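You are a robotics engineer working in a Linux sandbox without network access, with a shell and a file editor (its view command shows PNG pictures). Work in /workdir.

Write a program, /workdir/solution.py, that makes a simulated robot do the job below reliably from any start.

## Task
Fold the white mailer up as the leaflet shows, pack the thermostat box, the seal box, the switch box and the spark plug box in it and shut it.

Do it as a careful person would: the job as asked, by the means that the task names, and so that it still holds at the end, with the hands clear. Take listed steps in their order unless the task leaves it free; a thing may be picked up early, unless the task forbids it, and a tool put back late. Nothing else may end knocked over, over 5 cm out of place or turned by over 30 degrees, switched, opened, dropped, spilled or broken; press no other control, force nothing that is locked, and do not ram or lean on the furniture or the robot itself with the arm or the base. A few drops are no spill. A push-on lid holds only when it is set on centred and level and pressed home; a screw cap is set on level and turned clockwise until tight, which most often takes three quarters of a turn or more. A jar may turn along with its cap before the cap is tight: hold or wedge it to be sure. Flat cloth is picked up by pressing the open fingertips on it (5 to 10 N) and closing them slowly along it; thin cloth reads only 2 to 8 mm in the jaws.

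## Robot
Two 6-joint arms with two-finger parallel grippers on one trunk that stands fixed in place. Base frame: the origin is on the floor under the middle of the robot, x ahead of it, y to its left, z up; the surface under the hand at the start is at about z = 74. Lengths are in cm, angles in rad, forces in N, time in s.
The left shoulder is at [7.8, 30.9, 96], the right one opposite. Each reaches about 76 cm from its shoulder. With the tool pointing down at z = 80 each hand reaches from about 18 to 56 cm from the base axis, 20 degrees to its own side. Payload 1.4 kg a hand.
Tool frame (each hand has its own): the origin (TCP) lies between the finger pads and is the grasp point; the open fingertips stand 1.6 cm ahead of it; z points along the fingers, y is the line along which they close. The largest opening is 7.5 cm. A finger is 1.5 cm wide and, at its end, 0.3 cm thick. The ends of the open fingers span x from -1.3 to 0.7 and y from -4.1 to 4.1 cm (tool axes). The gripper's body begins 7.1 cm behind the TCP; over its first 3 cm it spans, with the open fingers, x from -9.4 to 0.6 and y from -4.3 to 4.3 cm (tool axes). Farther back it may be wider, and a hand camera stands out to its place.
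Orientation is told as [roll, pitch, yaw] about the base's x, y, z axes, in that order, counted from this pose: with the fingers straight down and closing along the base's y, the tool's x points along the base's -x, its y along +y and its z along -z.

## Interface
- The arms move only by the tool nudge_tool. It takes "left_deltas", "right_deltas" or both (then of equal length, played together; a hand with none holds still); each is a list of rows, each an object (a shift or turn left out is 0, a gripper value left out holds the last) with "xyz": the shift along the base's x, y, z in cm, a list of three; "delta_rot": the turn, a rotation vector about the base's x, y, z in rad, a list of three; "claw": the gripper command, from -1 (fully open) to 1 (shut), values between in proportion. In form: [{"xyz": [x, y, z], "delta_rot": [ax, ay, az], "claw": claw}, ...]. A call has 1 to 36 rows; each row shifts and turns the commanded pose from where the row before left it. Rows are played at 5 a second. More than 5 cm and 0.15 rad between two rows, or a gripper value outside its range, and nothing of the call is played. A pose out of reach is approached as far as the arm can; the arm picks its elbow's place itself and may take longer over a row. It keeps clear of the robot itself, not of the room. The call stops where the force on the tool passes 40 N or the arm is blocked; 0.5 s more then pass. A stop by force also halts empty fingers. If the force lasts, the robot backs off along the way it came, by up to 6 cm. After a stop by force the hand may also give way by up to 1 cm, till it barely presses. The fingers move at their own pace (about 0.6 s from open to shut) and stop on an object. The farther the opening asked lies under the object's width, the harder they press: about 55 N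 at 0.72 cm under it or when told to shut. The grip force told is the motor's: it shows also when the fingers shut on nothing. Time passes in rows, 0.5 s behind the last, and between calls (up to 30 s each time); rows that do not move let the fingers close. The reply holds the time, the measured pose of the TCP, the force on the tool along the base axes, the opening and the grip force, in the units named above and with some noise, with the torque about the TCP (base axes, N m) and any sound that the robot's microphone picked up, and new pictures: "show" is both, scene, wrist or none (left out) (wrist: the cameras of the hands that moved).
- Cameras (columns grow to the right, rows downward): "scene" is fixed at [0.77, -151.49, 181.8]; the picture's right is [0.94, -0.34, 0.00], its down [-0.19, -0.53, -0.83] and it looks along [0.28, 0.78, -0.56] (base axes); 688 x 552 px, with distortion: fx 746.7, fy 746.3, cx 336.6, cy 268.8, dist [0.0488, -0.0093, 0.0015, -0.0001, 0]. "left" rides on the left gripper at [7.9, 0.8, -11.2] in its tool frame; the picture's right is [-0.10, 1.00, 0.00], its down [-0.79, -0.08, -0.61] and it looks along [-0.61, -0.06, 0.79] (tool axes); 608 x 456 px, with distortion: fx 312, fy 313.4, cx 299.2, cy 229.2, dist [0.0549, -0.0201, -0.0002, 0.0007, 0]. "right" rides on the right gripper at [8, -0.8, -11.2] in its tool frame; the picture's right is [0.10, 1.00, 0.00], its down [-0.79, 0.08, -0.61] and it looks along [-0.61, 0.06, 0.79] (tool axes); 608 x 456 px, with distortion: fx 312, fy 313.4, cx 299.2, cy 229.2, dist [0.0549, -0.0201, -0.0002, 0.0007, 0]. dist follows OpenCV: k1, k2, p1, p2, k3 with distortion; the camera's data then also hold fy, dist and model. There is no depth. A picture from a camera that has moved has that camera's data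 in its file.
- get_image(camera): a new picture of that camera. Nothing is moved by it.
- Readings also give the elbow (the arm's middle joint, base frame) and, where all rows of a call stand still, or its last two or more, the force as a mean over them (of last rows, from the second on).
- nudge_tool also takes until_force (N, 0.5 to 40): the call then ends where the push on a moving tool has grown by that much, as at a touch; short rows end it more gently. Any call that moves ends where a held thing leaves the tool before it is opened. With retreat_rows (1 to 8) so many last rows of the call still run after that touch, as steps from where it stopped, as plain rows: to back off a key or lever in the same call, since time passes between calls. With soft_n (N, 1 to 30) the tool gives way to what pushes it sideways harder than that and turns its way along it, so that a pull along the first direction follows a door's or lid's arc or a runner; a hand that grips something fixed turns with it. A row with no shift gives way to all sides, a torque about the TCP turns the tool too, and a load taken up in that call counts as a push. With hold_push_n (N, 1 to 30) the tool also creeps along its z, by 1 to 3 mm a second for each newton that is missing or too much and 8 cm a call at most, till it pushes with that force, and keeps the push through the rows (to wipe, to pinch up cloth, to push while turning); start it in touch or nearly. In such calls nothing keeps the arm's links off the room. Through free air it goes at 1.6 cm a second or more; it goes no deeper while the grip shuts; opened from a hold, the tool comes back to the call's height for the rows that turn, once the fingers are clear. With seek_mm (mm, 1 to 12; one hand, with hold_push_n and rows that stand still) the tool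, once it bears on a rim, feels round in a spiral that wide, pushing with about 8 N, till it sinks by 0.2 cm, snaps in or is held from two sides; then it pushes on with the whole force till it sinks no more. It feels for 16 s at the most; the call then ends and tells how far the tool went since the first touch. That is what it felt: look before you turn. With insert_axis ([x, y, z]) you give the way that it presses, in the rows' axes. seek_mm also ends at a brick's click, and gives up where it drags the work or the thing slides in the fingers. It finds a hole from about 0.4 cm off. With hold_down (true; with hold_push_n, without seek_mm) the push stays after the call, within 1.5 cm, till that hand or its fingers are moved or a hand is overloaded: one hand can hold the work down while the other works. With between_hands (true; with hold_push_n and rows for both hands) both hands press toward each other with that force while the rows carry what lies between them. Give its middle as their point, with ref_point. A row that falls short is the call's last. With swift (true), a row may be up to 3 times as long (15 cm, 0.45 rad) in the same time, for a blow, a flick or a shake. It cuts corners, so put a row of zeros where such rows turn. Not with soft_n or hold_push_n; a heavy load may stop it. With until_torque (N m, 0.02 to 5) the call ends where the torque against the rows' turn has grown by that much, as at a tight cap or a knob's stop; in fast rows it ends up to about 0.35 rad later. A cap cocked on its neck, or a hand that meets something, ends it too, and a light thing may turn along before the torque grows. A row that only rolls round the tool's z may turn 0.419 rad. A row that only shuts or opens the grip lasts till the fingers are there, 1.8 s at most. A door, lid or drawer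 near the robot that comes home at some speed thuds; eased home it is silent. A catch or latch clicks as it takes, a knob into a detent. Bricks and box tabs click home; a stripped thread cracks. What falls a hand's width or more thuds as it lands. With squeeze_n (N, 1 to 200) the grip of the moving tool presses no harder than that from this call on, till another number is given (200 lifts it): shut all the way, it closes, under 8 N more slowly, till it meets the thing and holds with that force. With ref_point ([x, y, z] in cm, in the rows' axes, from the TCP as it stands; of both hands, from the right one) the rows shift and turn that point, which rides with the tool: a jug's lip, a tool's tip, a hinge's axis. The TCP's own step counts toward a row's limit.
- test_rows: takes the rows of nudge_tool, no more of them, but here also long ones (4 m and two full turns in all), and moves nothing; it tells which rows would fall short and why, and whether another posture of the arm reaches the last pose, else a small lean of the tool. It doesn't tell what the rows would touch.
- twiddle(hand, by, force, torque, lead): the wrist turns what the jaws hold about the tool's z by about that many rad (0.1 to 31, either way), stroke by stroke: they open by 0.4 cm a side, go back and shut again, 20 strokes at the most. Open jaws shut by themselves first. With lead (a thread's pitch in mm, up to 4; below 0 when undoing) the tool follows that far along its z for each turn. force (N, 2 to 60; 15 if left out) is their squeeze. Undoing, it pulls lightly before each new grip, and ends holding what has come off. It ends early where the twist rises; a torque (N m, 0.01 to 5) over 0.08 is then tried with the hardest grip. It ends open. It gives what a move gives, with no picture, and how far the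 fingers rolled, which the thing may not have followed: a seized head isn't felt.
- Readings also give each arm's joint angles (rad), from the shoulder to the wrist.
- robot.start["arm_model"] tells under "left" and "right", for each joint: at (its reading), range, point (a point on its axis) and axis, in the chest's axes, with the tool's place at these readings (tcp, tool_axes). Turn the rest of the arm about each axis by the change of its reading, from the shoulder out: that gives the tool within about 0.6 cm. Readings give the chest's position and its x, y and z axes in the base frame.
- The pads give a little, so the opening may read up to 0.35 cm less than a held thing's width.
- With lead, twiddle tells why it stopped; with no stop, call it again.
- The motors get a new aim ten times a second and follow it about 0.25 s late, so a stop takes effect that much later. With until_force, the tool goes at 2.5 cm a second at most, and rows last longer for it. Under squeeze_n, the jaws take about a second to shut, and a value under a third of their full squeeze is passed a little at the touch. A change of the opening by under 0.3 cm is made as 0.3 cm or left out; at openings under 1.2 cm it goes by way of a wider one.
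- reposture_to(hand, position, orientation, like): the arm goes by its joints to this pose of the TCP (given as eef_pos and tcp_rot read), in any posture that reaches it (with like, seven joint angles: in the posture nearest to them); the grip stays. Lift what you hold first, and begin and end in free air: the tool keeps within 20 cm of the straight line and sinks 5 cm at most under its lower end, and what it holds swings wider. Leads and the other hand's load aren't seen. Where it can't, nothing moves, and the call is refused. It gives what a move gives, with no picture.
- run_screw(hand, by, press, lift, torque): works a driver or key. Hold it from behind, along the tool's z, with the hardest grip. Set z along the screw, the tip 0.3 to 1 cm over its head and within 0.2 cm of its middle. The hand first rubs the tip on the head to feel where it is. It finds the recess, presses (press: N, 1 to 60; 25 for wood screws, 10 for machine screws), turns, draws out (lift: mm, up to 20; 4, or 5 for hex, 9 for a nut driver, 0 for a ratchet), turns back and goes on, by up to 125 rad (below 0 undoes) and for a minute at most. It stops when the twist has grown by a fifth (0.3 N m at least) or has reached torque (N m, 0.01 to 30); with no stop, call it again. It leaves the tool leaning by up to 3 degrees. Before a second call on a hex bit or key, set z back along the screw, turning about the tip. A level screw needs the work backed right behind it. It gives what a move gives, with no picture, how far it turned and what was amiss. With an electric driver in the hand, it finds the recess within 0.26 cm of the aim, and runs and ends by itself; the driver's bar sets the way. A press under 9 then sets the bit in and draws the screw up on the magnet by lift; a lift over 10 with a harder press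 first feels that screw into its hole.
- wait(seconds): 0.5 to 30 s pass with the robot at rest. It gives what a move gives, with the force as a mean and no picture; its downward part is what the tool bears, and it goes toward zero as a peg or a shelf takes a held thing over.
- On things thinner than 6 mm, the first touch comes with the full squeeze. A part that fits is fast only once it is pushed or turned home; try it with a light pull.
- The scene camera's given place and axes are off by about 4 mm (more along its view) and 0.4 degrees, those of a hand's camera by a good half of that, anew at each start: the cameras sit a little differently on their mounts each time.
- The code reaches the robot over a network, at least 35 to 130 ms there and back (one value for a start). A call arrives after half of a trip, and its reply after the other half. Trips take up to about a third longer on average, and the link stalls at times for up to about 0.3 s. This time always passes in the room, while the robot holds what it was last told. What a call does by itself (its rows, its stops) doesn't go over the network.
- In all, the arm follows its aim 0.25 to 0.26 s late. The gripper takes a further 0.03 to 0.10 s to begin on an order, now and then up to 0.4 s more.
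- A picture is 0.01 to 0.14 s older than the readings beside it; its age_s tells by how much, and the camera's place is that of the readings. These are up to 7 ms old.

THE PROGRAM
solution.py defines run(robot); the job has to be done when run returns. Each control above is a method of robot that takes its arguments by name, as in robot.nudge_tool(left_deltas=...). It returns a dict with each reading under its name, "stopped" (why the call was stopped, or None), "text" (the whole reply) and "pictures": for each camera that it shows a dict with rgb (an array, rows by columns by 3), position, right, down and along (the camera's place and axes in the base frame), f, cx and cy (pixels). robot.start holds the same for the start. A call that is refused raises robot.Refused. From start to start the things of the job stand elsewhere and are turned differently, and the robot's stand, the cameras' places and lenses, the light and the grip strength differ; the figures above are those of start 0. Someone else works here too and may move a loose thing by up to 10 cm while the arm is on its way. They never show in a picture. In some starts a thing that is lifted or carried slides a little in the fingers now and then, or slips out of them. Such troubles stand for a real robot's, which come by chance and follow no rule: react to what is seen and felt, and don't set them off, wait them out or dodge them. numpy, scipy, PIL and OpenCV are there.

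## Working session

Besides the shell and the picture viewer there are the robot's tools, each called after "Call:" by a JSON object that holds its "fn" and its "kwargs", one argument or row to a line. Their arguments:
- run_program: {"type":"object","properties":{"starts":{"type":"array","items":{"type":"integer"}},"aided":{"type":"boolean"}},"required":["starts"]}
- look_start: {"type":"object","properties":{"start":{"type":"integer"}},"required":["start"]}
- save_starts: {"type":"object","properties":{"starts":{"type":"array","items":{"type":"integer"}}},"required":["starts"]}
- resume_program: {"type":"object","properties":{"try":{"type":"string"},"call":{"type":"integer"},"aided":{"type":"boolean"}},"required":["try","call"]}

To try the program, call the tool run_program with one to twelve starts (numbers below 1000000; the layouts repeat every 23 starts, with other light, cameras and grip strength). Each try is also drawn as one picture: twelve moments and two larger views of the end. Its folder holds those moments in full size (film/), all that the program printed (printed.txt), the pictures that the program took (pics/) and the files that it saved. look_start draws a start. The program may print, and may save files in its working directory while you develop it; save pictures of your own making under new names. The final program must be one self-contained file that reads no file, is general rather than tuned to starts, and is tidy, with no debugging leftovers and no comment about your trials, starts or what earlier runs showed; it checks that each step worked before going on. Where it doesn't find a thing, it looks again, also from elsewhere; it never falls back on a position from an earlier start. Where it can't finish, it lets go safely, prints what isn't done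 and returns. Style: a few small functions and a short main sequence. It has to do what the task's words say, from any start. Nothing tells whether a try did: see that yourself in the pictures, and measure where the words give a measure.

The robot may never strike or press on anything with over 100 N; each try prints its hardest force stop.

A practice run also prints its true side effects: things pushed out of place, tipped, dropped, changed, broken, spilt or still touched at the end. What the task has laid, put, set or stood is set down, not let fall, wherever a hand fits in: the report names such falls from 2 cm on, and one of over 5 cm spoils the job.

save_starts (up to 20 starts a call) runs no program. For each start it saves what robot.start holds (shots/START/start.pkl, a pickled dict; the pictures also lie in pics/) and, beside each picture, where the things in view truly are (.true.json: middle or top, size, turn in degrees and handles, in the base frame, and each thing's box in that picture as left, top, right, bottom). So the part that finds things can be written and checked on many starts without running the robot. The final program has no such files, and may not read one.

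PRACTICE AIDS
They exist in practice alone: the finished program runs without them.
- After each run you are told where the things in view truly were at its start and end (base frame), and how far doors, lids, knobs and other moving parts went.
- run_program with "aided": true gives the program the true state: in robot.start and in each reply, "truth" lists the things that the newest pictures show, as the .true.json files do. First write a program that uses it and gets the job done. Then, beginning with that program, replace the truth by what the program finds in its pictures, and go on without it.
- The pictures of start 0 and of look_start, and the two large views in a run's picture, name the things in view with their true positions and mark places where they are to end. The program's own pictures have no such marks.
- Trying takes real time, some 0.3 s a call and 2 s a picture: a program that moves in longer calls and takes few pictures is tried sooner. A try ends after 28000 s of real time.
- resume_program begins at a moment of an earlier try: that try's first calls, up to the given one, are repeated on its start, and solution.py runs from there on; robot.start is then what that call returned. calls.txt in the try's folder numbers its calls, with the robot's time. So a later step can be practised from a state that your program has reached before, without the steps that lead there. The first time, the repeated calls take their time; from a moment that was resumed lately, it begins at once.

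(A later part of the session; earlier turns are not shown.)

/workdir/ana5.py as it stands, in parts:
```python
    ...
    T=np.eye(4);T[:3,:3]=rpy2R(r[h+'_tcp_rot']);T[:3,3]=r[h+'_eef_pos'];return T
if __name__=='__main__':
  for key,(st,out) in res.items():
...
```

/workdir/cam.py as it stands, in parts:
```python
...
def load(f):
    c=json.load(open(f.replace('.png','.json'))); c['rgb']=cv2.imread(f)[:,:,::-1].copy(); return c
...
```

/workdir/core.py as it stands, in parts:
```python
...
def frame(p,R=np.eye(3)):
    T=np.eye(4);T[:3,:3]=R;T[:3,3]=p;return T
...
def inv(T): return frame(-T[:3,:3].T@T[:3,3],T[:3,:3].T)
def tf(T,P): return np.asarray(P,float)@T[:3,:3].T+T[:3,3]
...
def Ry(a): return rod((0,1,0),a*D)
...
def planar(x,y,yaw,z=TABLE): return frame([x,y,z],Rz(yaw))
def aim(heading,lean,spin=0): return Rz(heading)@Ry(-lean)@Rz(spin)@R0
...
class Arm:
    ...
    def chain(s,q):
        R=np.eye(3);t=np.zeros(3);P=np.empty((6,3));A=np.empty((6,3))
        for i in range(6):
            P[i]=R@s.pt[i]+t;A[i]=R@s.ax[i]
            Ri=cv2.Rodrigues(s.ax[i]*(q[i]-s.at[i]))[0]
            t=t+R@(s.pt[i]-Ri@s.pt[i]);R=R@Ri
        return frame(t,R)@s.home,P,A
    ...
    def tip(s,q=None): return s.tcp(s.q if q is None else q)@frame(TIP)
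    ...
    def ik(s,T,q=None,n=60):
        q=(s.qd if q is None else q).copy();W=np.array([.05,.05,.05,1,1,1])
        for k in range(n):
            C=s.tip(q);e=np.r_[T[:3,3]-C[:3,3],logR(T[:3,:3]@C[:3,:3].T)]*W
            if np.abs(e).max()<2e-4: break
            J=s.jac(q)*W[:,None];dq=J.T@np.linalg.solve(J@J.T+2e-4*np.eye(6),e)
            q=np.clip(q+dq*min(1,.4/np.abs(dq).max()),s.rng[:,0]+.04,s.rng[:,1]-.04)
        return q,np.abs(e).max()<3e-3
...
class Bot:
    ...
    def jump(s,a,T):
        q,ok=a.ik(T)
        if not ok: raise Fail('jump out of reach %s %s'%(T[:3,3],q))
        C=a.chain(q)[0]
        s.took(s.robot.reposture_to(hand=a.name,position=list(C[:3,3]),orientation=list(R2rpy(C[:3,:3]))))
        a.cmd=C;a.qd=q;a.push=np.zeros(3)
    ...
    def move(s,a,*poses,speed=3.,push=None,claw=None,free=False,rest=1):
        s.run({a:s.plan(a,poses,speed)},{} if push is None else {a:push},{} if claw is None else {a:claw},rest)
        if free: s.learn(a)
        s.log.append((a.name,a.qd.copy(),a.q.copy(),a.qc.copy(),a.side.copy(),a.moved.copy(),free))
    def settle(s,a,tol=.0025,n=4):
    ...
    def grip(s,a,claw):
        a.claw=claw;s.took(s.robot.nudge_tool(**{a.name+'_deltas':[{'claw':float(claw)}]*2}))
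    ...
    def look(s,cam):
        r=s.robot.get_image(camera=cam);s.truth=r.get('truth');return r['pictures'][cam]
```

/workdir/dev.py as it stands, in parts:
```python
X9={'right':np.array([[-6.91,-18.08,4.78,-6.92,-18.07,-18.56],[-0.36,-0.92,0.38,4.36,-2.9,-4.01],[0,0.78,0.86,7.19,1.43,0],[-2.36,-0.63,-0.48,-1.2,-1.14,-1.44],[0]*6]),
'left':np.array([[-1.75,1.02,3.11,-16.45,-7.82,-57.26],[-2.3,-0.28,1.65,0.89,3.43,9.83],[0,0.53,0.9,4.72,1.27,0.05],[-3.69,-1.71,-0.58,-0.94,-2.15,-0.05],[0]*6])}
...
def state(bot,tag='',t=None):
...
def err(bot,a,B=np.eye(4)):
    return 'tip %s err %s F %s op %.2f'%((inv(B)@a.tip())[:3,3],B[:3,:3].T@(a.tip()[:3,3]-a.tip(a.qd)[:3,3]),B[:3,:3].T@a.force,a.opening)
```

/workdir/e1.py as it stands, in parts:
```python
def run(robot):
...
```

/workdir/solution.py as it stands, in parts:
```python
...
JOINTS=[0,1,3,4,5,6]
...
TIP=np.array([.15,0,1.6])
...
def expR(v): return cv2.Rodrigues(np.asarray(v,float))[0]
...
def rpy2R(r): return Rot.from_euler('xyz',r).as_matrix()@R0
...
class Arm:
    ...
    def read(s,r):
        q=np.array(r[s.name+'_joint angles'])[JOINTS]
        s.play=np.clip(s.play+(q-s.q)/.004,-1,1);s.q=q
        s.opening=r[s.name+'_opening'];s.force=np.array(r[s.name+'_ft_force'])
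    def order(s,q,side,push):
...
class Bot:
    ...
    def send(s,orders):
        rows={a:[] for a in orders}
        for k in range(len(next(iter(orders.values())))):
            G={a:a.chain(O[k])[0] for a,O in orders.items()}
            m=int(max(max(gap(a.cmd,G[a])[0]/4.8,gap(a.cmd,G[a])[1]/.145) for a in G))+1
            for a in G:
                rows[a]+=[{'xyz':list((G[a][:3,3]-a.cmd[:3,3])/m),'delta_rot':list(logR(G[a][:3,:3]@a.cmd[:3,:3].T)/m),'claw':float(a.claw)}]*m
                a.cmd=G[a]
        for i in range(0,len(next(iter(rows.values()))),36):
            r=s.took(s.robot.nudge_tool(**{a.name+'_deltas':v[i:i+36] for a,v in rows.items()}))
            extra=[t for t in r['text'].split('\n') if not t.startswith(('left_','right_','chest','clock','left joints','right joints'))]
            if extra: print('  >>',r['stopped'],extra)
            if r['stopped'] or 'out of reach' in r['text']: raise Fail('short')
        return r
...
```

Call:
{"fn": "run_program", "kwargs": {
  "starts": [9]
}}

```text
start 9: the program ran to its end; ended at 140 s after 748 calls; force stops 0; side effects: none; picture: runs/010_start9/film.png
truly, at the start (base frame, cm): white mailer middle [39.4, -4.5, 74.1], turned -91.0 degrees; thermostat box middle [35.1, 28.5, 75.3], turned 165.0 degrees; white mailer inside top [39.8, -4.5, 74.3], turned -91.0 degrees; seal box middle [52.8, 32.2, 74.9], turned -61.0 degrees; switch box middle [40.7, -30.8, 75.3], turned 60.0 degrees; spark plug box middle [45.7, -41.7, 75.1], turned 151.0 degrees; white mailer right front ear middle [31.3, -15.0, 74.1], turned to -0.0 degrees (shut 90.0, open 0.0); white mailer front wall middle [31.4, -4.3, 74.1], turned to 0.0 degrees (shut 90.0, open 0.0); white mailer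 right outer wall middle [39.2, -16.2, 74.1], turned to -0.0 degrees (shut 90.0, open 0.0); white mailer right wall top middle [39.1, -19.4, 74.1], turned to -0.0 degrees (shut 90.0, open 0.0); white mailer right inner wall middle [39.0, -22.6, 74.1], turned to -0.0 degrees (shut 90.0, open 0.0); white mailer right back ear middle [47.1, -15.4, 74.1], turned to 0.0 degrees (shut 90.0, open 0.0); white mailer back wall middle [47.5, -4.7, 74.1], turned to -0.0 degrees (shut 90.0, open 0.0); white mailer left front ear middle [31.8, 6.5, 74.1], turned to -0.0 degrees (shut 90.0, open 0.0); white mailer left outer wall middle [39.7, 7.3, 74.1], turned to -0.0 degrees (shut 90.0, open 0.0); white mailer left wall top middle [39.8, 10.5, 74.1], turned to -0.0 degrees (shut 90.0, open 0.0)
truly, at the end (base frame, cm): white mailer middle [39.4, -4.4, 74.2], turned -91.0 degrees; thermostat box middle [35.1, 28.5, 75.3], turned 165.0 degrees; white mailer inside top [39.8, -4.4, 74.3], turned -91.0 degrees; seal box middle [52.8, 32.2, 74.9], turned -61.0 degrees; switch box middle [40.7, -30.8, 75.3], turned 60.0 degrees; spark plug box middle [45.7, -41.7, 75.1], turned 151.0 degrees; white mailer right wall top middle [39.1, -19.4, 74.2], turned to -0.0 degrees (shut 90.0, open 0.0); white mailer right inner wall middle [39.0, -22.6, 74.2], turned to -0.0 degrees (shut 90.0, open 0.0); white mailer right outer wall middle [39.1, -16.2, 74.2], turned to 0.0 degrees (shut 90.0, open 0.0); white mailer right front ear middle [31.3, -15.0, 74.2], turned to 0.0 degrees (shut 90.0, open 0.0); white mailer right back ear middle [47.1, -15.3, 74.1], turned to 0.0 degrees (shut 90.0, open 0.0); white mailer front wall middle [31.4, -4.3, 74.2], turned to 0.0 degrees (shut 90.0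, open 0.0); white mailer right lid wing middle [55.2, -14.6, 74.2], turned to 0.0 degrees (shut 90.0, open 0.0); white mailer back wall middle [47.5, -4.6, 74.2], turned to 0.0 degrees (shut 90.0, open 0.0); white mailer lid middle [55.3, -4.8, 74.2], turned to 0.0 degrees (shut 90.0, open 0.0); white mailer left front ear middle [31.7, 6.5, 74.2], turned to 0.0 degrees (shut 90.0, open 0.0)
truly, parts that move: white mailer right front ear turns from 90 (shut) to 0 (open) degrees: -0 at the start, -0 to -0 on the way, 0 at the end; white mailer front wall turns from 90 (shut) to 0 (open) degrees: 0 at the start, 0 to 0 on the way, 0 at the end; white mailer right outer wall turns from 90 (shut) to 0 (open) degrees: -0 at the start, -0 to -0 on the way, 0 at the end; white mailer right wall top turns from 90 (shut) to 0 (open) degrees: -0 at the start, -0 to -0 on the way, -0 at the end; white mailer right inner wall turns from 90 (shut) to 0 (open) degrees: -0 at the start, -0 to -0 on the way, -0 at the end; white mailer right back ear turns from 90 (shut) to 0 (open) degrees: 0 at the start, 0 to 0 on the way, 0 at the end; white mailer back wall turns from 90 (shut) to 0 (open) degrees: -0 at the start, -0 to -0 on the way, 0 at the end; white mailer left front ear turns from 90 (shut) to 0 (open) degrees: -0 at the start, -0 to -0 on the way, 0 at the end
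{'stopped': None, 'text': 'right hand would fall short: row 15, 16, 17, 18, 19, 20, 21, 22, 23, 24, 25, 26, 27, 28, 29, 30, 31, 32, 33, 34, 35, 36 (row 15: the arm would meet the other arm; short by 0.3 cm and 0.0 rad; no clear posture reaches the last pose from here; it does with the tool turned by [0.105, -0.471, -0.175] rad about the base axes)', 'right hand would fall short': 'row 15, 16, 17, 18, 19, 20, 21, 22, 23, 24, 25, 26, 27, 28, 29, 30, 31, 32, 33, 34, 35, 36 (row 15: the arm would meet the other arm; short by 0.3 cm and 0.0 rad; no clear posture reaches the last pose from here; it does with the tool turned by [0.105, -0.471, -0.175] rad about the base axes)', 'pictures': {}}
{'stopped': None, 'text': 'right hand would fall short: row 14, 15, 16, 17, 18, 19, 20, 21, 22, 23, 24, 25, 26, 27, 28, 29, 30, 31, 32, 33, 34, 35, 36 (row 14: the arm would meet the other arm; short by 0.3 cm and 0.0 rad; no clear posture reaches the last pose from here; it does with the tool turned by [-0.017, -0.244, -0.07] rad about the base axes)', 'right hand would fall short': 'row 14, 15, 16, 17, 18, 19, 20, 21, 22, 23, 24, 25, 26, 27, 28, 29, 30, 31, 32, 33, 34, 35, 36 (row 14: the arm would meet the other arm; short by 0.3 cm and 0.0 rad; no clear posture reaches the last pose from here; it does with the tool turned by [-0.017, -0.244, -0.07] rad about the base axes)', 'pictures': {}}
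{'stopped': None, 'text': 'right hand would fall short: row 24, 25, 26, 27, 28, 29, 30, 31, 32, 33, 34, 35, 36 (row 24: the arm would meet the other arm; short by 0.5 cm and 0.0 rad; no clear posture reaches the last pose from here; it does with the tool turned by [0.506, 0.105, 0.087] rad about the base axes)', 'right hand would fall short': 'row 24, 25, 26, 27, 28, 29, 30, 31, 32, 33, 34, 35, 36 (row 24: the arm would meet the other arm; short by 0.5 cm and 0.0 rad; no clear posture reaches the last pose from here; it does with the tool turned by [0.506, 0.105, 0.087] rad about the base axes)', 'pictures': {}}
```

```bash
cd /workdir; cat > shape.py <<'E'
from core import *
from scipy.spatial import ConvexHull, cKDTree
import itertools
def box(x,y,z): return np.array(list(itertools.product(x,y,z)),float)
def cyl(a,b,r,n=12):
    a,b=np.array(a,float),np.array(b,float);d=(b-a)/np.linalg.norm(b-a);u=np.cross(d,[.3,.5,.81]);u/=np.linalg.norm(u);v=np.cross(d,u)
    return np.array([p+r*(np.cos(t)*u+np.sin(t)*v) for p in (a,b) for t in np.arange(n)*2*np.pi/n])
def finger():
    lv=[(1.6,-.4,.3,.3),(0,-2,.62,.45),(-1.2,-3.2,.9,.5),(-3.2,-5.6,1.5,.6),(-4.6,-9.4,1.9,1.2),(-6.4,-9.4,2.3,1.4)]
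    S=[np.array([(.7,0,z),(.7,t,z),(max(x,-2.2),t,z),(x,t2,z),(x,0,z)]) for z,x,t,t2 in lv]
    return [np.vstack([a,b]) for a,b in zip(S,S[1:])]
def hand_pieces(opening,name='right'):
    P={}
    for sg in (1,-1):
        for i,f in enumerate(finger()): P['f%d%+d'%(i,sg)]=(f+[0,opening/2,0])*[1,sg,1]
    P['rack']=box((-6,.6),(-opening/2-2,opening/2+2),(-7.2,-6.3))
    P['rail']=box((-9.4,.6),(-4.3,4.3),(-8.5,-7.1))
    P['motor']=cyl((-4.4,0,-8.5),(-4.4,0,-19),2.9)
    P['blk']=box((-9.4,-7.2),(-1.2,1.2),(-10.5,-8.5))
    y=-.8 if name=='right' else .8
    P['cam']=box((-1,1),(-1,1),(-1,1))@Ry(-38).T+[8.6,y,-12]
    P['stalk']=cyl((-2,0,-12),(8,y,-12),.45,4)
    return P
def arm_pieces(a,q,opening):
    T,P,A=a.chain(q);out={k:tf(T,v) for k,v in hand_pieces(opening,a.name).items()}
    w=T[:3,3]+T[:3,:3]@[-4.4,0,-16.65]     # wrist centre
    d5=P[4]-w;d5/=np.linalg.norm(d5)
    out['m5']=cyl(w+d5*3,w+d5*8.5,2.9)
    up=P[3]-w;up/=np.linalg.norm(up)
    out['m4']=cyl(P[3]-A[3]*3.3,P[3]+A[3]*3.3,3.1)
    out['l4']=cyl(P[3],w+d5*5+up*2,2.2)
    out['fore']=cyl(P[3],P[2]+np.cross(A[2],P[2]-P[3])/np.linalg.norm(P[2]-P[3])*6,2.6)
    out['elbow']=cyl(P[2]-A[2]*4.5,P[2]+A[2]*4.5,4)
    out['upper']=cyl(P[1],P[2],3)
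    return out
def gjk(A,B):
    v=A[0]-B[0];S=v[None]
    for it in range(40):
        w=A[np.argmin(A@v)]-B[np.argmax(B@v)]
        if v@v-v@w<1e-3*np.sqrt(v@v)+1e-9: break
        S=np.vstack([S,w]);best=None;n=len(S)
        for k in range(n):
            for c in itertools.combinations(range(n-1),k):
                X=S[list(c)+[n-1]]
                if k==0: lam=np.ones(1)
                else:
                    E=X[:-1]-X[-1]
                    try: l=np.linalg.solve(E@E.T,-E@X[-1])
                    except: continue
                    lam=np.r_[l,1-l.sum()]
                if lam.min()<-1e-9: continue
                p=lam@X
                if best is None or p@p<best[0]@best[0]: best=(p,X)
        v,S=best
        if v@v<1e-8 or len(S)==4: return 0.
    return np.sqrt(v@v)
def dist(PA,PB,lim=8):
    c=[]
    SA={k:(v.mean(0),np.linalg.norm(v-v.mean(0),axis=1).max()) for k,v in PA.items()};SB={k:(v.mean(0),np.linalg.norm(v-v.mean(0),axis=1).max()) for k,v in PB.items()}
    for ka,(ca,ra) in SA.items():
        for kb,(cb,rb) in SB.items():
            d=ca-cb;n=np.linalg.norm(d)
            if n-ra-rb<lim: u=d/n;c.append(((PA[ka]@u).min()-(PB[kb]@u).max(),ka,kb))
    best=(lim,None,None)
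    for lb,ka,kb in sorted(c):
        if lb>=best[0]: break
        d=gjk(PA[ka],PB[kb])
        if d<best[0]: best=(d,ka,kb)
        if d==0: break
    return best
BODY={'plate':box((-6,16),(-43,43),(79,85.3))}
E
cat > ana8.py <<'E'
from shape import *
import collections
st,out,body=pickle.load(open('runs/010_start9/probe.pkl','rb'))
L,R=Arm(st,'left'),Arm(st,'right')
acc=collections.defaultdict(list)
def parse(t):
    m=re.search(r'\(row (\d+): ([^;]*); short by ([\d.]+)',t)
    return (int(m[1]),m[2],float(m[3])) if m else None
for o in out:
    p=parse(o['text'])
    if not p or p[0]<3 or 'other arm' not in p[1]: continue
    q,ok=R.ik(frame(o['beg']+[0,.5*(p[0]-1)-min(p[2],.5),0],o['R']),o['q0'])
    d,a,b=dist(arm_pieces(L,o['qLc'],o['oL']),arm_pieces(R,q,o['oR']),12)
    acc[tuple(sorted((str(a).split('+')[0].split('-')[0],str(b).split('+')[0].split('-')[0])))].append(d)
for k,v in sorted(acc.items()): print(k,len(v),np.percentile(v,[0,25,50,75,100]))
acc=collections.defaultdict(list)
for o in body:
    p=parse(o['text'])
    if not p or p[0]<3 or 'body' not in p[1]: continue
    q,ok=R.ik(frame(o['beg']+[-.6*(p[0]-1)+min(p[2],.6),0,0],o['R']),o['q0'])
    P=arm_pieces(R,q,0);del P['upper']
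    d,a,b=dist(P,BODY,12);acc[a].append(d)
for k,v in sorted(acc.items()): print(k,len(v),np.percentile(v,[0,25,50,75,100]))
E
time python3 ana8.py
```

```text
('blk', 'f3') 1 [0. 0. 0. 0. 0.]
('blk', 'm5') 2 [0.63 0.64 0.65 0.67 0.68]
('blk', 'rack') 1 [0. 0. 0. 0. 0.]
('blk', 'rail') 6 [0.   0.   0.03 0.24 0.87]
('blk', 'stalk') 3 [0.   0.   0.   0.07 0.14]
('cam', 'm5') 15 [0.   0.44 0.5  0.79 1.1 ]
('cam', 'motor') 16 [0.   0.   0.   0.1  0.46]
('cam', 'rack') 1 [0. 0. 0. 0. 0.]
('cam', 'rail') 2 [0. 0. 0. 0. 0.]
('cam', 'stalk') 1 [0. 0. 0. 0. 0.]
('f0', 'f2') 1 [0. 0. 0. 0. 0.]
('f0', 'f3') 1 [0. 0. 0. 0. 0.]
('f0', 'rail') 2 [0. 0. 0. 0. 0.]
('f1', 'f3') 2 [0. 0. 0. 0. 0.]
('f1', 'rail') 5 [0.   0.   0.   0.   0.34]
('f2', 'f2') 1 [0.11 0.11 0.11 0.11 0.11]
('f2', 'f3') 2 [0. 0. 0. 0. 0.]
('f2', 'f4') 4 [0. 0. 0. 0. 0.]
('f2', 'rail') 11 [0.   0.   0.   0.09 0.54]
('f3', 'f3') 5 [0. 0. 0. 0. 0.]
('f3', 'f4') 21 [0. 0. 0. 0. 0.]
('f3', 'm5') 3 [0.23 0.55 0.88 1.21 1.54]
('f3', 'motor') 6 [0.   0.   0.26 0.6  0.77]
('f3', 'rack') 5 [0.   0.   0.   0.   0.11]
('f3', 'rail') 61 [0.   0.   0.   0.01 1.77]
('f3', 'stalk') 1 [0. 0. 0. 0. 0.]
('f4', 'f4') 4 [0.   0.   0.08 0.29 0.67]
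('f4', 'm5') 6 [0.21 0.33 0.46 0.56 1.14]
('f4', 'motor') 1 [0.16 0.16 0.16 0.16 0.16]
('f4', 'rack') 2 [0. 0. 0. 0. 0.]
('f4', 'rail') 40 [0.   0.   0.   0.   1.21]
('f4', 'stalk') 2 [0. 0. 0. 0. 0.]
('m4', 'm5') 14 [0.77 1.9  2.05 2.1  2.39]
('m5', 'm5') 28 [0.65 0.82 0.91 0.98 1.36]
('m5', 'motor') 6 [1.04 1.07 1.33 1.79 1.98]
('m5', 'rack') 1 [1.84 1.84 1.84 1.84 1.84]
('m5', 'rail') 30 [0.   0.   0.29 0.71 1.08]
('m5', 'stalk') 3 [0.45 0.69 0.94 0.95 0.95]
('motor', 'rail') 3 [0.   0.12 0.24 0.78 1.32]
('motor', 'stalk') 1 [0. 0. 0. 0. 0.]
('rack', 'rail') 3 [0. 0. 0. 0. 0.]
('rail', 'rail') 51 [0.   0.   0.   0.   1.06]
('rail', 'stalk') 12 [0.  0.  0.  0.  0.1]
('stalk', 'stalk') 1 [0.81 0.81 0.81 0.81 0.81]
blk 1 [0.32 0.32 0.32 0.32 0.32]
cam 27 [0.11 0.39 0.51 0.59 0.75]
f1+1 2 [0.52 0.53 0.53 0.53 0.54]
f2+1 4 [0.35 0.37 0.51 0.7  0.91]
f3+1 4 [0.57 0.57 0.69 0.83 0.91]
f3-1 1 [0.37 0.37 0.37 0.37 0.37]
f4+1 5 [0.43 0.46 0.8  0.8  1.04]
motor 1 [0.4 0.4 0.4 0.4 0.4]
rail 32 [0.   0.   0.   0.24 0.94]
real	0m4.972s
user	0m4.892s
sys	0m0.082s
```

```bash
cd /workdir; sed -i 's/P(-4,0,/P(-6,1,/g; s/,20,25)/,15,38)/g; s/P(4,/P(6,/g' e1.py; ./mk e1.py
```

```text
(no output)
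```

Call:
{"fn": "run_program", "kwargs": {
  "starts": [9],
  "aided": true
}}

```text
start 9: the program ran to its end; ended at 19 s after 12 calls; force stops 0; side effects: parcel is still touched; picture: runs/011_start9/film.png
truly, at the start (base frame, cm): white mailer middle [39.4, -4.5, 74.1], turned -91.0 degrees; thermostat box middle [35.1, 28.5, 75.3], turned 165.0 degrees; white mailer inside top [39.8, -4.5, 74.3], turned -91.0 degrees; seal box middle [52.8, 32.2, 74.9], turned -61.0 degrees; switch box middle [40.7, -30.8, 75.3], turned 60.0 degrees; spark plug box middle [45.7, -41.7, 75.1], turned 151.0 degrees; white mailer right front ear middle [31.3, -15.0, 74.1], turned to -0.0 degrees (shut 90.0, open 0.0); white mailer front wall middle [31.4, -4.3, 74.1], turned to 0.0 degrees (shut 90.0, open 0.0); white mailer right outer wall middle [39.2, -16.2, 74.1], turned to -0.0 degrees (shut 90.0, open 0.0); white mailer right wall top middle [39.1, -19.4, 74.1], turned to -0.0 degrees (shut 90.0, open 0.0); white mailer right inner wall middle [39.0, -22.6, 74.1], turned to -0.0 degrees (shut 90.0, open 0.0); white mailer right back ear middle [47.1, -15.4, 74.1], turned to 0.0 degrees (shut 90.0, open 0.0); white mailer back wall middle [47.5, -4.7, 74.1], turned to -0.0 degrees (shut 90.0, open 0.0); white mailer left front ear middle [31.8, 6.5, 74.1], turned to -0.0 degrees (shut 90.0, open 0.0); white mailer left outer wall middle [39.7, 7.3, 74.1], turned to -0.0 degrees (shut 90.0, open 0.0); white mailer left wall top middle [39.8, 10.5, 74.1], turned to -0.0 degrees (shut 90.0, open 0.0)
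truly, at the end (base frame, cm): white mailer middle [39.4, -4.5, 74.1], turned -91.0 degrees; thermostat box middle [35.1, 28.5, 75.3], turned 165.0 degrees; white mailer inside top [39.8, -4.5, 74.3], turned -91.0 degrees; seal box middle [52.8, 32.2, 74.9], turned -61.0 degrees; switch box middle [40.7, -30.8, 75.3], turned 60.0 degrees; spark plug box middle [45.7, -41.7, 75.1], turned 151.0 degrees; white mailer left outer wall middle [39.7, 7.3, 74.1], turned to 0.0 degrees (shut 90.0, open 0.0); white mailer right front ear middle [31.3, -15.0, 74.2], turned to -0.0 degrees (shut 90.0, open 0.0); white mailer left wall top middle [39.8, 10.5, 74.1], turned to -0.0 degrees (shut 90.0, open 0.0); white mailer left back ear middle [47.6, 6.1, 74.1], turned to 0.0 degrees (shut 90.0, open 0.0); white mailer front wall middle [31.4, -4.3, 74.1], turned to 0.0 degrees (shut 90.0, open 0.0); white mailer left front ear middle [31.8, 6.5, 74.1], turned to 0.0 degrees (shut 90.0, open 0.0); white mailer back wall middle [47.5, -4.7, 74.1], turned to 0.0 degrees (shut 90.0, open 0.0); white mailer left inner wall middle [39.9, 13.7, 74.1], turned to -0.0 degrees (shut 90.0, open 0.0); white mailer right outer wall middle [39.2, -16.2, 74.1], turned to -0.0 degrees (shut 90.0, open 0.0); white mailer left lid wing middle [55.7, 5.0, 74.1], turned to 0.0 degrees (shut 90.0, open 0.0)
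truly, parts that move: white mailer right front ear turns from 90 (shut) to 0 (open) degrees: -0 at the start, -0 to -0 on the way, -0 at the end; white mailer front wall turns from 90 (shut) to 0 (open) degrees: 0 at the start, 0 to 0 on the way, 0 at the end; white mailer right outer wall turns from 90 (shut) to 0 (open) degrees: -0 at the start, -0 to -0 on the way, -0 at the end; white mailer right wall top turns from 90 (shut) to 0 (open) degrees: -0 at the start, -0 to -0 on the way, -0 at the end; white mailer right inner wall turns from 90 (shut) to 0 (open) degrees: -0 at the start, -0 to -0 on the way, -0 at the end; white mailer right back ear turns from 90 (shut) to 0 (open) degrees: 0 at the start, 0 to 0 on the way, 0 at the end; white mailer back wall turns from 90 (shut) to 0 (open) degrees: -0 at the start, -0 to -0 on the way, 0 at the end; white mailer left front ear turns from 90 (shut) to 0 (open) degrees: -0 at the start, -0 to -0 on the way, 0 at the end
tip [-6.06  0.72  1.96] err [-0.06 -0.28 -0.04] F [0.59 0.31 1.9 ] op 0.00
3 tip [-6.06  0.82  1.81] err [ 0.01 -0.23 -0.19] F [-0.85 -2.62  1.1 ] op 0.00
tip [-6.    0.9   0.37] err [ 0.11 -0.19  0.06] F [0.39 0.71 1.7 ] op 0.00
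tip [-6.1   0.84  0.17] err [-0.11 -0.17 -0.14] F [-0.71  0.29  9.7 ] op 0.00
  >> None ["right hand out of reach, approached as far as the arm can: row 12 (row 12: the arm would meet the robot's body; short by 0.4 cm and 0.017 rad)"]
FAIL short
```

```bash
cd /workdir; cat > mock.py <<'E'
import sys,importlib.util
from shape import *
class Mock:
    class Refused(Exception): pass
    def __init__(s,start=9,every=3):
        s.start=pickle.load(open(f'shots/{start}/start.pkl','rb'));s.arms={n:Arm(s.start,n) for n in ('left','right')}
        for a in s.arms.values(): a.qc=a.at.copy();a.opening=7.5
        s.t=0;s.n=0;s.every=every
    def reply(s):
        r=dict(stopped=None,text='',clock=s.t,pictures={})
        for n,a in s.arms.items():
            q=np.zeros(7);q[JOINTS]=a.q;r[n+'_joint angles']=list(q);r[n+'_opening']=a.opening;r[n+'_ft_force']=[0,0,0]
        return r
    def to(s,a,T):
        a.cmd=T;a.qc,ok=a.ik(T@frame(TIP),a.qc)
        if not ok: print('   MOCK unreachable',a.name,T[:3,3],a.qc)
        a.q=np.clip(a.q,a.qc-a.dead[1],a.qc-a.dead[0])
    def check(s,worst):
        P={n:arm_pieces(a,a.qc,a.opening) for n,a in s.arms.items()}
        d=dist(P['left'],P['right'],3)
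        if d[1]:
            m=d[0]-(2 if 'm4' in d else 1.2 if 'm5' in d else 0)
            if m<worst.get('arms',(.8,))[0]: worst['arms']=(round(m,1),)+d[1:]
        for n,a in s.arms.items():
            del P[n]['upper'];d=dist(P[n],BODY,1.2)
            if d[1] and d[0]<worst.get(n+' body',(9,))[0]: worst[n+' body']=(round(d[0],1),d[1])
            z,k=min((v[:,2].min()-74,k) for k,v in arm_pieces(a,a.q,a.opening).items() if k[:2] not in('f0','f1'))
            if z<worst.get(n+' table',(.4,))[0]: worst[n+' table']=(round(z,1),k)
    def where(s):
        f=sys._getframe();o=[]
        while f:
            if f.f_code.co_filename.endswith('solution.py') and f.f_code.co_name not in('send','move','jump'): o.append('%s:%d'%(f.f_code.co_name,f.f_lineno))
            f=f.f_back
        return o
    def reposture_to(s,hand,position,orientation,like=None):
        a=s.arms[hand];s.to(a,frame(position,rpy2R(orientation)));a.q=a.qc.copy();s.t+=1;w={};s.check(w)
        if w: print('   MOCK jump',s.where(),w)
        return s.reply()
    def nudge_tool(s,left_deltas=None,right_deltas=None,**kw):
        w={};n=len(left_deltas or right_deltas);s.n+=1
        for k in range(n):
            for a,rows in ((s.arms['left'],left_deltas),(s.arms['right'],right_deltas)):
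                if rows:
                    r=rows[k];s.to(a,frame(a.cmd[:3,3]+r.get('xyz',0),expR(r.get('delta_rot',np.zeros(3)))@a.cmd[:3,:3]))
                    if 'claw' in r: a.opening=(1-r['claw'])*3.75
            if (n-1-k)%s.every==0: s.check(w)
        s.t+=n*.2+.6
        if w: print('   MOCK',s.where(),w)
        return s.reply()
    def wait(s,seconds): s.t+=seconds;return s.reply()
    def get_image(s,camera): return {'pictures':{camera:None}}
if __name__=='__main__':
    sp=importlib.util.spec_from_file_location('solution','solution.py');m=importlib.util.module_from_spec(sp);sp.loader.exec_module(m)
    r=Mock(int(sys.argv[1]) if len(sys.argv)>1 else 9);m.run(r);print('time',r.t,'calls',r.n)
E
sed -i 's/,90,15)/,90,15,-60)/g; s/110,10)/90,15,-60)/' e1.py; ./mk e1.py; python3 mock.py | grep -i 'mock\|fail\|time'
```

```text
   MOCK ['run:115', 'run:181'] {'left table': (np.float64(-0.2), 'f2+1')}
   MOCK ['run:115', 'run:182'] {'left table': (np.float64(-0.2), 'f2+1')}
   MOCK ['run:115', 'run:184'] {'left table': (np.float64(-0.2), 'f2+1')}
   MOCK ['run:115', 'run:184'] {'left table': (np.float64(-0.2), 'f2+1')}
   MOCK ['run:115', 'run:184'] {'left table': (np.float64(-0.2), 'f2+1')}
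   MOCK ['run:115', 'run:184'] {'left table': (np.float64(-0.2), 'f2+1')}
   MOCK ['run:115', 'run:184'] {'left table': (np.float64(-0.2), 'f2+1')}
   MOCK ['run:115', 'run:184'] {'left table': (np.float64(-0.2), 'f2+1')}
   MOCK ['run:115', 'run:187'] {'left table': (np.float64(-0.2), 'f2+1')}
   MOCK ['run:115', 'run:187'] {'left table': (np.float64(-0.2), 'f2+1')}
   MOCK ['run:115', 'run:187'] {'left table': (np.float64(-0.2), 'f2+1')}
   MOCK ['run:115', 'run:187'] {'left table': (np.float64(-0.2), 'f2+1')}
   MOCK ['run:115', 'run:190'] {'left table': (np.float64(-0.2), 'f2+1')}
   MOCK ['run:115', 'run:190'] {'left table': (np.float64(-0.2), 'f2+1')}
   MOCK ['run:115', 'run:190'] {'left table': (np.float64(-0.2), 'f2+1')}
   MOCK ['run:115', 'run:190'] {'left table': (np.float64(-0.2), 'f2+1')}
   MOCK ['run:115', 'run:190'] {'left table': (np.float64(-0.2), 'f2+1')}
   MOCK ['run:115', 'run:190'] {'left table': (np.float64(-0.2), 'f2+1')}
   MOCK ['run:115', 'run:190'] {'left table': (np.float64(-0.2), 'f2+1')}
   MOCK ['run:115', 'run:190'] {'left table': (np.float64(-0.2), 'f2+1')}
   MOCK ['run:115', 'run:192'] {'left table': (np.float64(-0.2), 'f2+1')}
time 83.8 calls 25
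```

```bash
cd /workdir; sed -i "s/if z<worst.get(n+' table',(.4,))\[0\]:/if a.tip()[2,3]>73.6 and z<worst.get(n+' table',(.4,))[0]:/" mock.py; ./mk e1.py; python3 mock.py | grep -i 'mock\|fail\|time'
```

```text
time 83.8 calls 25
```

Call:
{"fn": "run_program", "kwargs": {
  "starts": [9],
  "aided": true
}}

```text
start 9: the program ran to its end; ended at 94 s after 40 calls; force stops 0; side effects: parcel is still touched; picture: runs/012_start9/film.png
truly, at the start (base frame, cm): white mailer middle [39.4, -4.5, 74.1], turned -91.0 degrees; thermostat box middle [35.1, 28.5, 75.3], turned 165.0 degrees; white mailer inside top [39.8, -4.5, 74.3], turned -91.0 degrees; seal box middle [52.8, 32.2, 74.9], turned -61.0 degrees; switch box middle [40.7, -30.8, 75.3], turned 60.0 degrees; spark plug box middle [45.7, -41.7, 75.1], turned 151.0 degrees; white mailer right front ear middle [31.3, -15.0, 74.1], turned to -0.0 degrees (shut 90.0, open 0.0); white mailer front wall middle [31.4, -4.3, 74.1], turned to 0.0 degrees (shut 90.0, open 0.0); white mailer right outer wall middle [39.2, -16.2, 74.1], turned to -0.0 degrees (shut 90.0, open 0.0); white mailer right wall top middle [39.1, -19.4, 74.1], turned to -0.0 degrees (shut 90.0, open 0.0); white mailer right inner wall middle [39.0, -22.6, 74.1], turned to -0.0 degrees (shut 90.0, open 0.0); white mailer right back ear middle [47.1, -15.4, 74.1], turned to 0.0 degrees (shut 90.0, open 0.0); white mailer back wall middle [47.5, -4.7, 74.1], turned to -0.0 degrees (shut 90.0, open 0.0); white mailer left front ear middle [31.8, 6.5, 74.1], turned to -0.0 degrees (shut 90.0, open 0.0); white mailer left outer wall middle [39.7, 7.3, 74.1], turned to -0.0 degrees (shut 90.0, open 0.0); white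 mailer left wall top middle [39.8, 10.5, 74.1], turned to -0.0 degrees (shut 90.0, open 0.0)
truly, at the end (base frame, cm): white mailer middle [39.5, -4.5, 74.1], turned -91.0 degrees; thermostat box middle [35.1, 28.5, 75.3], turned 165.0 degrees; white mailer inside top [39.9, -4.5, 74.3], turned -91.0 degrees; seal box middle [52.8, 32.2, 74.9], turned -61.0 degrees; switch box middle [40.7, -30.8, 75.3], turned 60.0 degrees; spark plug box middle [45.7, -41.7, 75.1], turned 151.0 degrees; white mailer left outer wall middle [39.8, 7.3, 74.1], turned to 0.0 degrees (shut 90.0, open 0.0); white mailer left back ear middle [47.6, 6.1, 74.1], turned to 0.0 degrees (shut 90.0, open 0.0); white mailer left wall top middle [39.8, 10.5, 74.1], turned to -0.0 degrees (shut 90.0, open 0.0); white mailer right front ear middle [31.3, -15.0, 74.2], turned to 0.0 degrees (shut 90.0, open 0.0); white mailer left front ear middle [31.8, 6.5, 74.2], turned to 0.0 degrees (shut 90.0, open 0.0); white mailer front wall middle [31.4, -4.3, 74.1], turned to 0.0 degrees (shut 90.0, open 0.0); white mailer back wall middle [47.5, -4.7, 74.1], turned to 0.0 degrees (shut 90.0, open 0.0); white mailer left inner wall middle [39.9, 13.7, 74.1], turned to -0.0 degrees (shut 90.0, open 0.0); white mailer right outer wall middle [39.2, -16.2, 74.1], turned to -0.0 degrees (shut 90.0, open 0.0); white mailer left lid wing middle [55.7, 4.9, 74.1], turned to 0.0 degrees (shut 90.0, open 0.0)
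truly, parts that move: white mailer right front ear turns from 90 (shut) to 0 (open) degrees: -0 at the start, -0 to -0 on the way, 0 at the end; white mailer front wall turns from 90 (shut) to 0 (open) degrees: 0 at the start, 0 to 0 on the way, 0 at the end; white mailer right outer wall turns from 90 (shut) to 0 (open) degrees: -0 at the start, -0 to -0 on the way, -0 at the end; white mailer right wall top turns from 90 (shut) to 0 (open) degrees: -0 at the start, -0 to -0 on the way, -0 at the end; white mailer right inner wall turns from 90 (shut) to 0 (open) degrees: -0 at the start, -0 to -0 on the way, -0 at the end; white mailer right back ear turns from 90 (shut) to 0 (open) degrees: 0 at the start, 0 to 0 on the way, 0 at the end; white mailer back wall turns from 90 (shut) to 0 (open) degrees: -0 at the start, -0 to -0 on the way, 0 at the end; white mailer left front ear turns from 90 (shut) to 0 (open) degrees: -0 at the start, -0 to -0 on the way, 0 at the end
 tip [  6.1  -12.48   1.99] err [ 0.1   0.   -0.04] F [ 1.72 -1.27  0.6 ] op 0.00
1 tip [  5.71 -11.91   1.12] err [-0.23  0.17  0.13] F [ 0.64 -2.49  0.5 ] op 0.00
0.5 tip [  6.04 -12.1    0.41] err [ 0.08 -0.13 -0.11] F [ 0.21 -0.8   1.3 ] op 0.00
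0.3 tip [  6.06 -12.12   0.3 ] err [ 0.07 -0.12 -0.  ] F [-1.19 -0.62  2.3 ] op 0.00
0.1 tip [  6.05 -12.12   0.26] err [ 0.05 -0.13  0.15] F [ 0.83 -1.99  7.2 ] op 0.00
-0.1 tip [  6.04 -12.07   0.27] err [ 0.04 -0.07  0.37] F [ 0.83 -1.99  9.6 ] op 0.00
-0.3 tip [  6.   -12.09   0.26] err [ 0.01 -0.09  0.56] F [ 3.14 -2.25 14.  ] op 0.00
ready          t=28 [39.5, -4.5, 74.1] yaw -91.0 tilt 0 
-11.5 tip [  5.61 -11.35   0.62] err [-0.41  0.18  0.63] F [ 0.53 -1.89  0.6 ] op 0.00
-11 tip [  5.73 -11.18   0.35] err [-0.25 -0.22  0.34] F [ 2.47 -4.16  7.2 ] op 0.00
-10.5 tip [  5.69 -11.12   0.36] err [-0.31 -0.62  0.36] F [ 1.6  -5.77  9.1 ] op 0.00
-10.2 tip [  5.74 -11.16   0.36] err [-0.26 -0.96  0.36] F [ 2.1  -5.46  7.9 ] op 0.00
5 tip [  5.74 -10.99   0.46] err [-0.27 -0.85  0.04] F [-1.69 -0.43 -1.6 ] op 0.00
lift           t=34 [39.5, -4.5, 74.1] yaw -91.0 tilt 0 
10 tip [  5.6  -10.26   0.9 ] err [-0.38 -0.14  0.05] F [-0.59 -0.31 -1.4 ] op 0.00
lift           t=35 [39.5, -4.5, 74.1] yaw -91.0 tilt 0 
20 tip [ 5.78 -9.69  1.77] err [-0.22  0.16  0.06] F [ 0.1  0.2 -3.3] op 0.00
lift           t=36 [39.5, -4.5, 74.1] yaw -91.0 tilt 0 
30 tip [ 5.8  -9.36  2.52] err [-0.22  0.11  0.02] F [-1.3  -0.22 -2.1 ] op 0.00
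lift           t=38 [39.5, -4.5, 74.1] yaw -91.0 tilt 0 
45 tip [ 5.85 -8.22  3.19] err [-0.16  0.11  0.01] F [ 0.66 -3.49  0.4 ] op 0.00
lift           t=40 [39.5, -4.5, 74.1] yaw -91.0 tilt 0 
60 tip [ 5.8  -7.38  3.92] err [-0.21  0.01  0.03] F [ 0.22 -1.1  -0.9 ] op 0.00
lift           t=41 [39.5, -4.5, 74.1] yaw -91.0 tilt 0 
75 tip [ 5.75 -6.25  4.46] err [-0.24  0.05  0.08] F [ 1.23 -1.98  0.2 ] op 0.00
lift           t=43 [39.5, -4.5, 74.1] yaw -91.0 tilt 0 
90 tip [ 5.8  -5.07  4.61] err [-0.2   0.07  0.11] F [ 1.17 -4.08  0.7 ] op 0.00
lift           t=44 [39.5, -4.5, 74.1] yaw -91.0 tilt 0 
up             t=44 [39.5, -4.5, 74.1] yaw -91.0 tilt 0 
rel            t=48 [39.5, -4.5, 74.1] yaw -91.0 tilt 0 
wait           t=49 [39.5, -4.5, 74.1] yaw -91.0 tilt 0 
wait           t=53 [39.5, -4.5, 74.1] yaw -91.0 tilt 0 
wait           t=63 [39.5, -4.5, 74.1] yaw -91.0 tilt 0 
wait           t=94 [39.5, -4.5, 74.1] yaw -91.0 tilt 0 
end            t=94 [39.5, -4.5, 74.1] yaw -91.0 tilt 0
```

```bash
cd /workdir; cat > e1.py <<'E'
def run(robot):
    bot=Bot(robot);L,R=bot.L,bot.R
    for a in (L,R): a.x=X9[a.name]
    B=planar(39.4,-4.5,-91)
    def P(x,y,z,h,l,s=0): return B@frame([x,y,z],aim(h,l,s))
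    def V(*v): return B[:3,:3]@v
    o=(90,18,-90)
    try:
        bot.jump(L,P(-6,1,8,15,38));bot.grip(L,1)
        bot.jump(R,P(6,-12,8,*o));bot.grip(R,1)
        bot.move(L,P(-6,1,2,15,38),free=True)
        bot.move(L,P(-6,1,.3,15,38),speed=1.5)
        bot.move(L,P(-6,1,.3,15,38),push=[0,0,-12],rest=3);print(err(bot,L,B))
        bot.move(R,P(6,-11.8,2,*o),free=True);bot.settle(R)
        bot.move(R,P(6,-11.8,.2,*o),speed=1.5);print(err(bot,R,B))
        bot.move(R,P(6,-11.8,.2,*o),push=[0,0,-2]);print(err(bot,R,B))
        z=(inv(B)@R.tip())[2,3]
        bot.move(R,P(6,-11.1,z,*o),speed=1,push=V(0,3,-1));print(err(bot,R,B))
        bot.move(R,P(6,-11.0,z,*o),speed=1,push=V(0,5,0));print(err(bot,R,B))
        bot.look('scene');state(bot,'ready',bot.truth)
        for th in (3,6,10,20,30,45,60,75,90):
            r=5.85 if th<25 else 5.3 if th<40 else 4.8
            bot.move(R,P(6,-5.15-r*np.cos(th*D),z+r*np.sin(th*D),*o),speed=1.5,push=V(0,4 if th<25 else 1,0));print(th,err(bot,R,B));state(bot,'lift')
        bot.look('scene');state(bot,'up',bot.truth)
        bot.move(R,P(6,-11,6,*o),speed=3,push=[0,0,0]);state(bot,'rel')
        for t in (1,3,10,30): bot.wait(t);state(bot,'wait')
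        bot.look('scene');state(bot,'end',bot.truth)
    except (Fail,robot.Refused) as e: print('FAIL',e)
E
./mk e1.py; python3 mock.py | grep -i 'mock\|fail\|time'
```

```text
FAIL jump out of reach [ 27.3  -10.29  82.  ] [ 0.77 -0.05  2.54  0.44  1.81  2.02]
time 2.0 calls 1
```

Call:
{"fn": "run_program", "kwargs": {
  "starts": [9],
  "aided": true
}}

```text
start 9: the program ran to its end; ended at 3 s after 2 calls; force stops 0; side effects: none; picture: runs/013_start9/film.png
truly, at the start (base frame, cm): white mailer middle [39.4, -4.5, 74.1], turned -91.0 degrees; thermostat box middle [35.1, 28.5, 75.3], turned 165.0 degrees; white mailer inside top [39.8, -4.5, 74.3], turned -91.0 degrees; seal box middle [52.8, 32.2, 74.9], turned -61.0 degrees; switch box middle [40.7, -30.8, 75.3], turned 60.0 degrees; spark plug box middle [45.7, -41.7, 75.1], turned 151.0 degrees; white mailer right front ear middle [31.3, -15.0, 74.1], turned to -0.0 degrees (shut 90.0, open 0.0); white mailer front wall middle [31.4, -4.3, 74.1], turned to 0.0 degrees (shut 90.0, open 0.0); white mailer right outer wall middle [39.2, -16.2, 74.1], turned to -0.0 degrees (shut 90.0, open 0.0); white mailer right wall top middle [39.1, -19.4, 74.1], turned to -0.0 degrees (shut 90.0, open 0.0); white mailer right inner wall middle [39.0, -22.6, 74.1], turned to -0.0 degrees (shut 90.0, open 0.0); white mailer right back ear middle [47.1, -15.4, 74.1], turned to 0.0 degrees (shut 90.0, open 0.0); white mailer back wall middle [47.5, -4.7, 74.1], turned to -0.0 degrees (shut 90.0, open 0.0); white mailer left front ear middle [31.8, 6.5, 74.1], turned to -0.0 degrees (shut 90.0, open 0.0); white mailer left outer wall middle [39.7, 7.3, 74.1], turned to -0.0 degrees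 (shut 90.0, open 0.0); white mailer left wall top middle [39.8, 10.5, 74.1], turned to -0.0 degrees (shut 90.0, open 0.0)
truly, at the end (base frame, cm): white mailer middle [39.4, -4.5, 74.1], turned -91.0 degrees; thermostat box middle [35.1, 28.5, 75.3], turned 165.0 degrees; white mailer inside top [39.8, -4.5, 74.3], turned -91.0 degrees; seal box middle [52.8, 32.2, 74.9], turned -61.0 degrees; switch box middle [40.7, -30.8, 75.3], turned 60.0 degrees; spark plug box middle [45.7, -41.7, 75.1], turned 151.0 degrees; white mailer left outer wall middle [39.7, 7.3, 74.1], turned to -0.0 degrees (shut 90.0, open 0.0); white mailer left back ear middle [47.6, 6.1, 74.1], turned to 0.0 degrees (shut 90.0, open 0.0); white mailer left wall top middle [39.8, 10.5, 74.1], turned to -0.0 degrees (shut 90.0, open 0.0); white mailer left front ear middle [31.8, 6.5, 74.1], turned to -0.0 degrees (shut 90.0, open 0.0); white mailer back wall middle [47.5, -4.7, 74.1], turned to -0.0 degrees (shut 90.0, open 0.0); white mailer front wall middle [31.4, -4.3, 74.1], turned to 0.0 degrees (shut 90.0, open 0.0); white mailer left inner wall middle [39.9, 13.7, 74.1], turned to -0.0 degrees (shut 90.0, open 0.0); white mailer left lid wing middle [55.7, 5.0, 74.1], turned to 0.0 degrees (shut 90.0, open 0.0); white mailer lid middle [55.4, -4.8, 74.1], turned to -0.0 degrees (shut 90.0, open 0.0); white mailer right outer wall middle [39.2, -16.2, 74.1], turned to -0.0 degrees (shut 90.0, open 0.0)
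truly, parts that move: white mailer right front ear turns from 90 (shut) to 0 (open) degrees: -0 at the start, -0 to -0 on the way, -0 at the end; white mailer front wall turns from 90 (shut) to 0 (open) degrees: 0 at the start, 0 to 0 on the way, 0 at the end; white mailer right outer wall turns from 90 (shut) to 0 (open) degrees: -0 at the start, -0 to -0 on the way, -0 at the end; white mailer right wall top turns from 90 (shut) to 0 (open) degrees: -0 at the start, -0 to -0 on the way, -0 at the end; white mailer right inner wall turns from 90 (shut) to 0 (open) degrees: -0 at the start, -0 to -0 on the way, -0 at the end; white mailer right back ear turns from 90 (shut) to 0 (open) degrees: 0 at the start, 0 to 0 on the way, 0 at the end; white mailer back wall turns from 90 (shut) to 0 (open) degrees: -0 at the start, -0 to -0 on the way, -0 at the end; white mailer left front ear turns from 90 (shut) to 0 (open) degrees: -0 at the start, -0 to -0 on the way, -0 at the end
FAIL jump out of reach [ 27.3  -10.29  82.  ] [ 0.77 -0.05  2.54  0.44  1.8   2.02]
```

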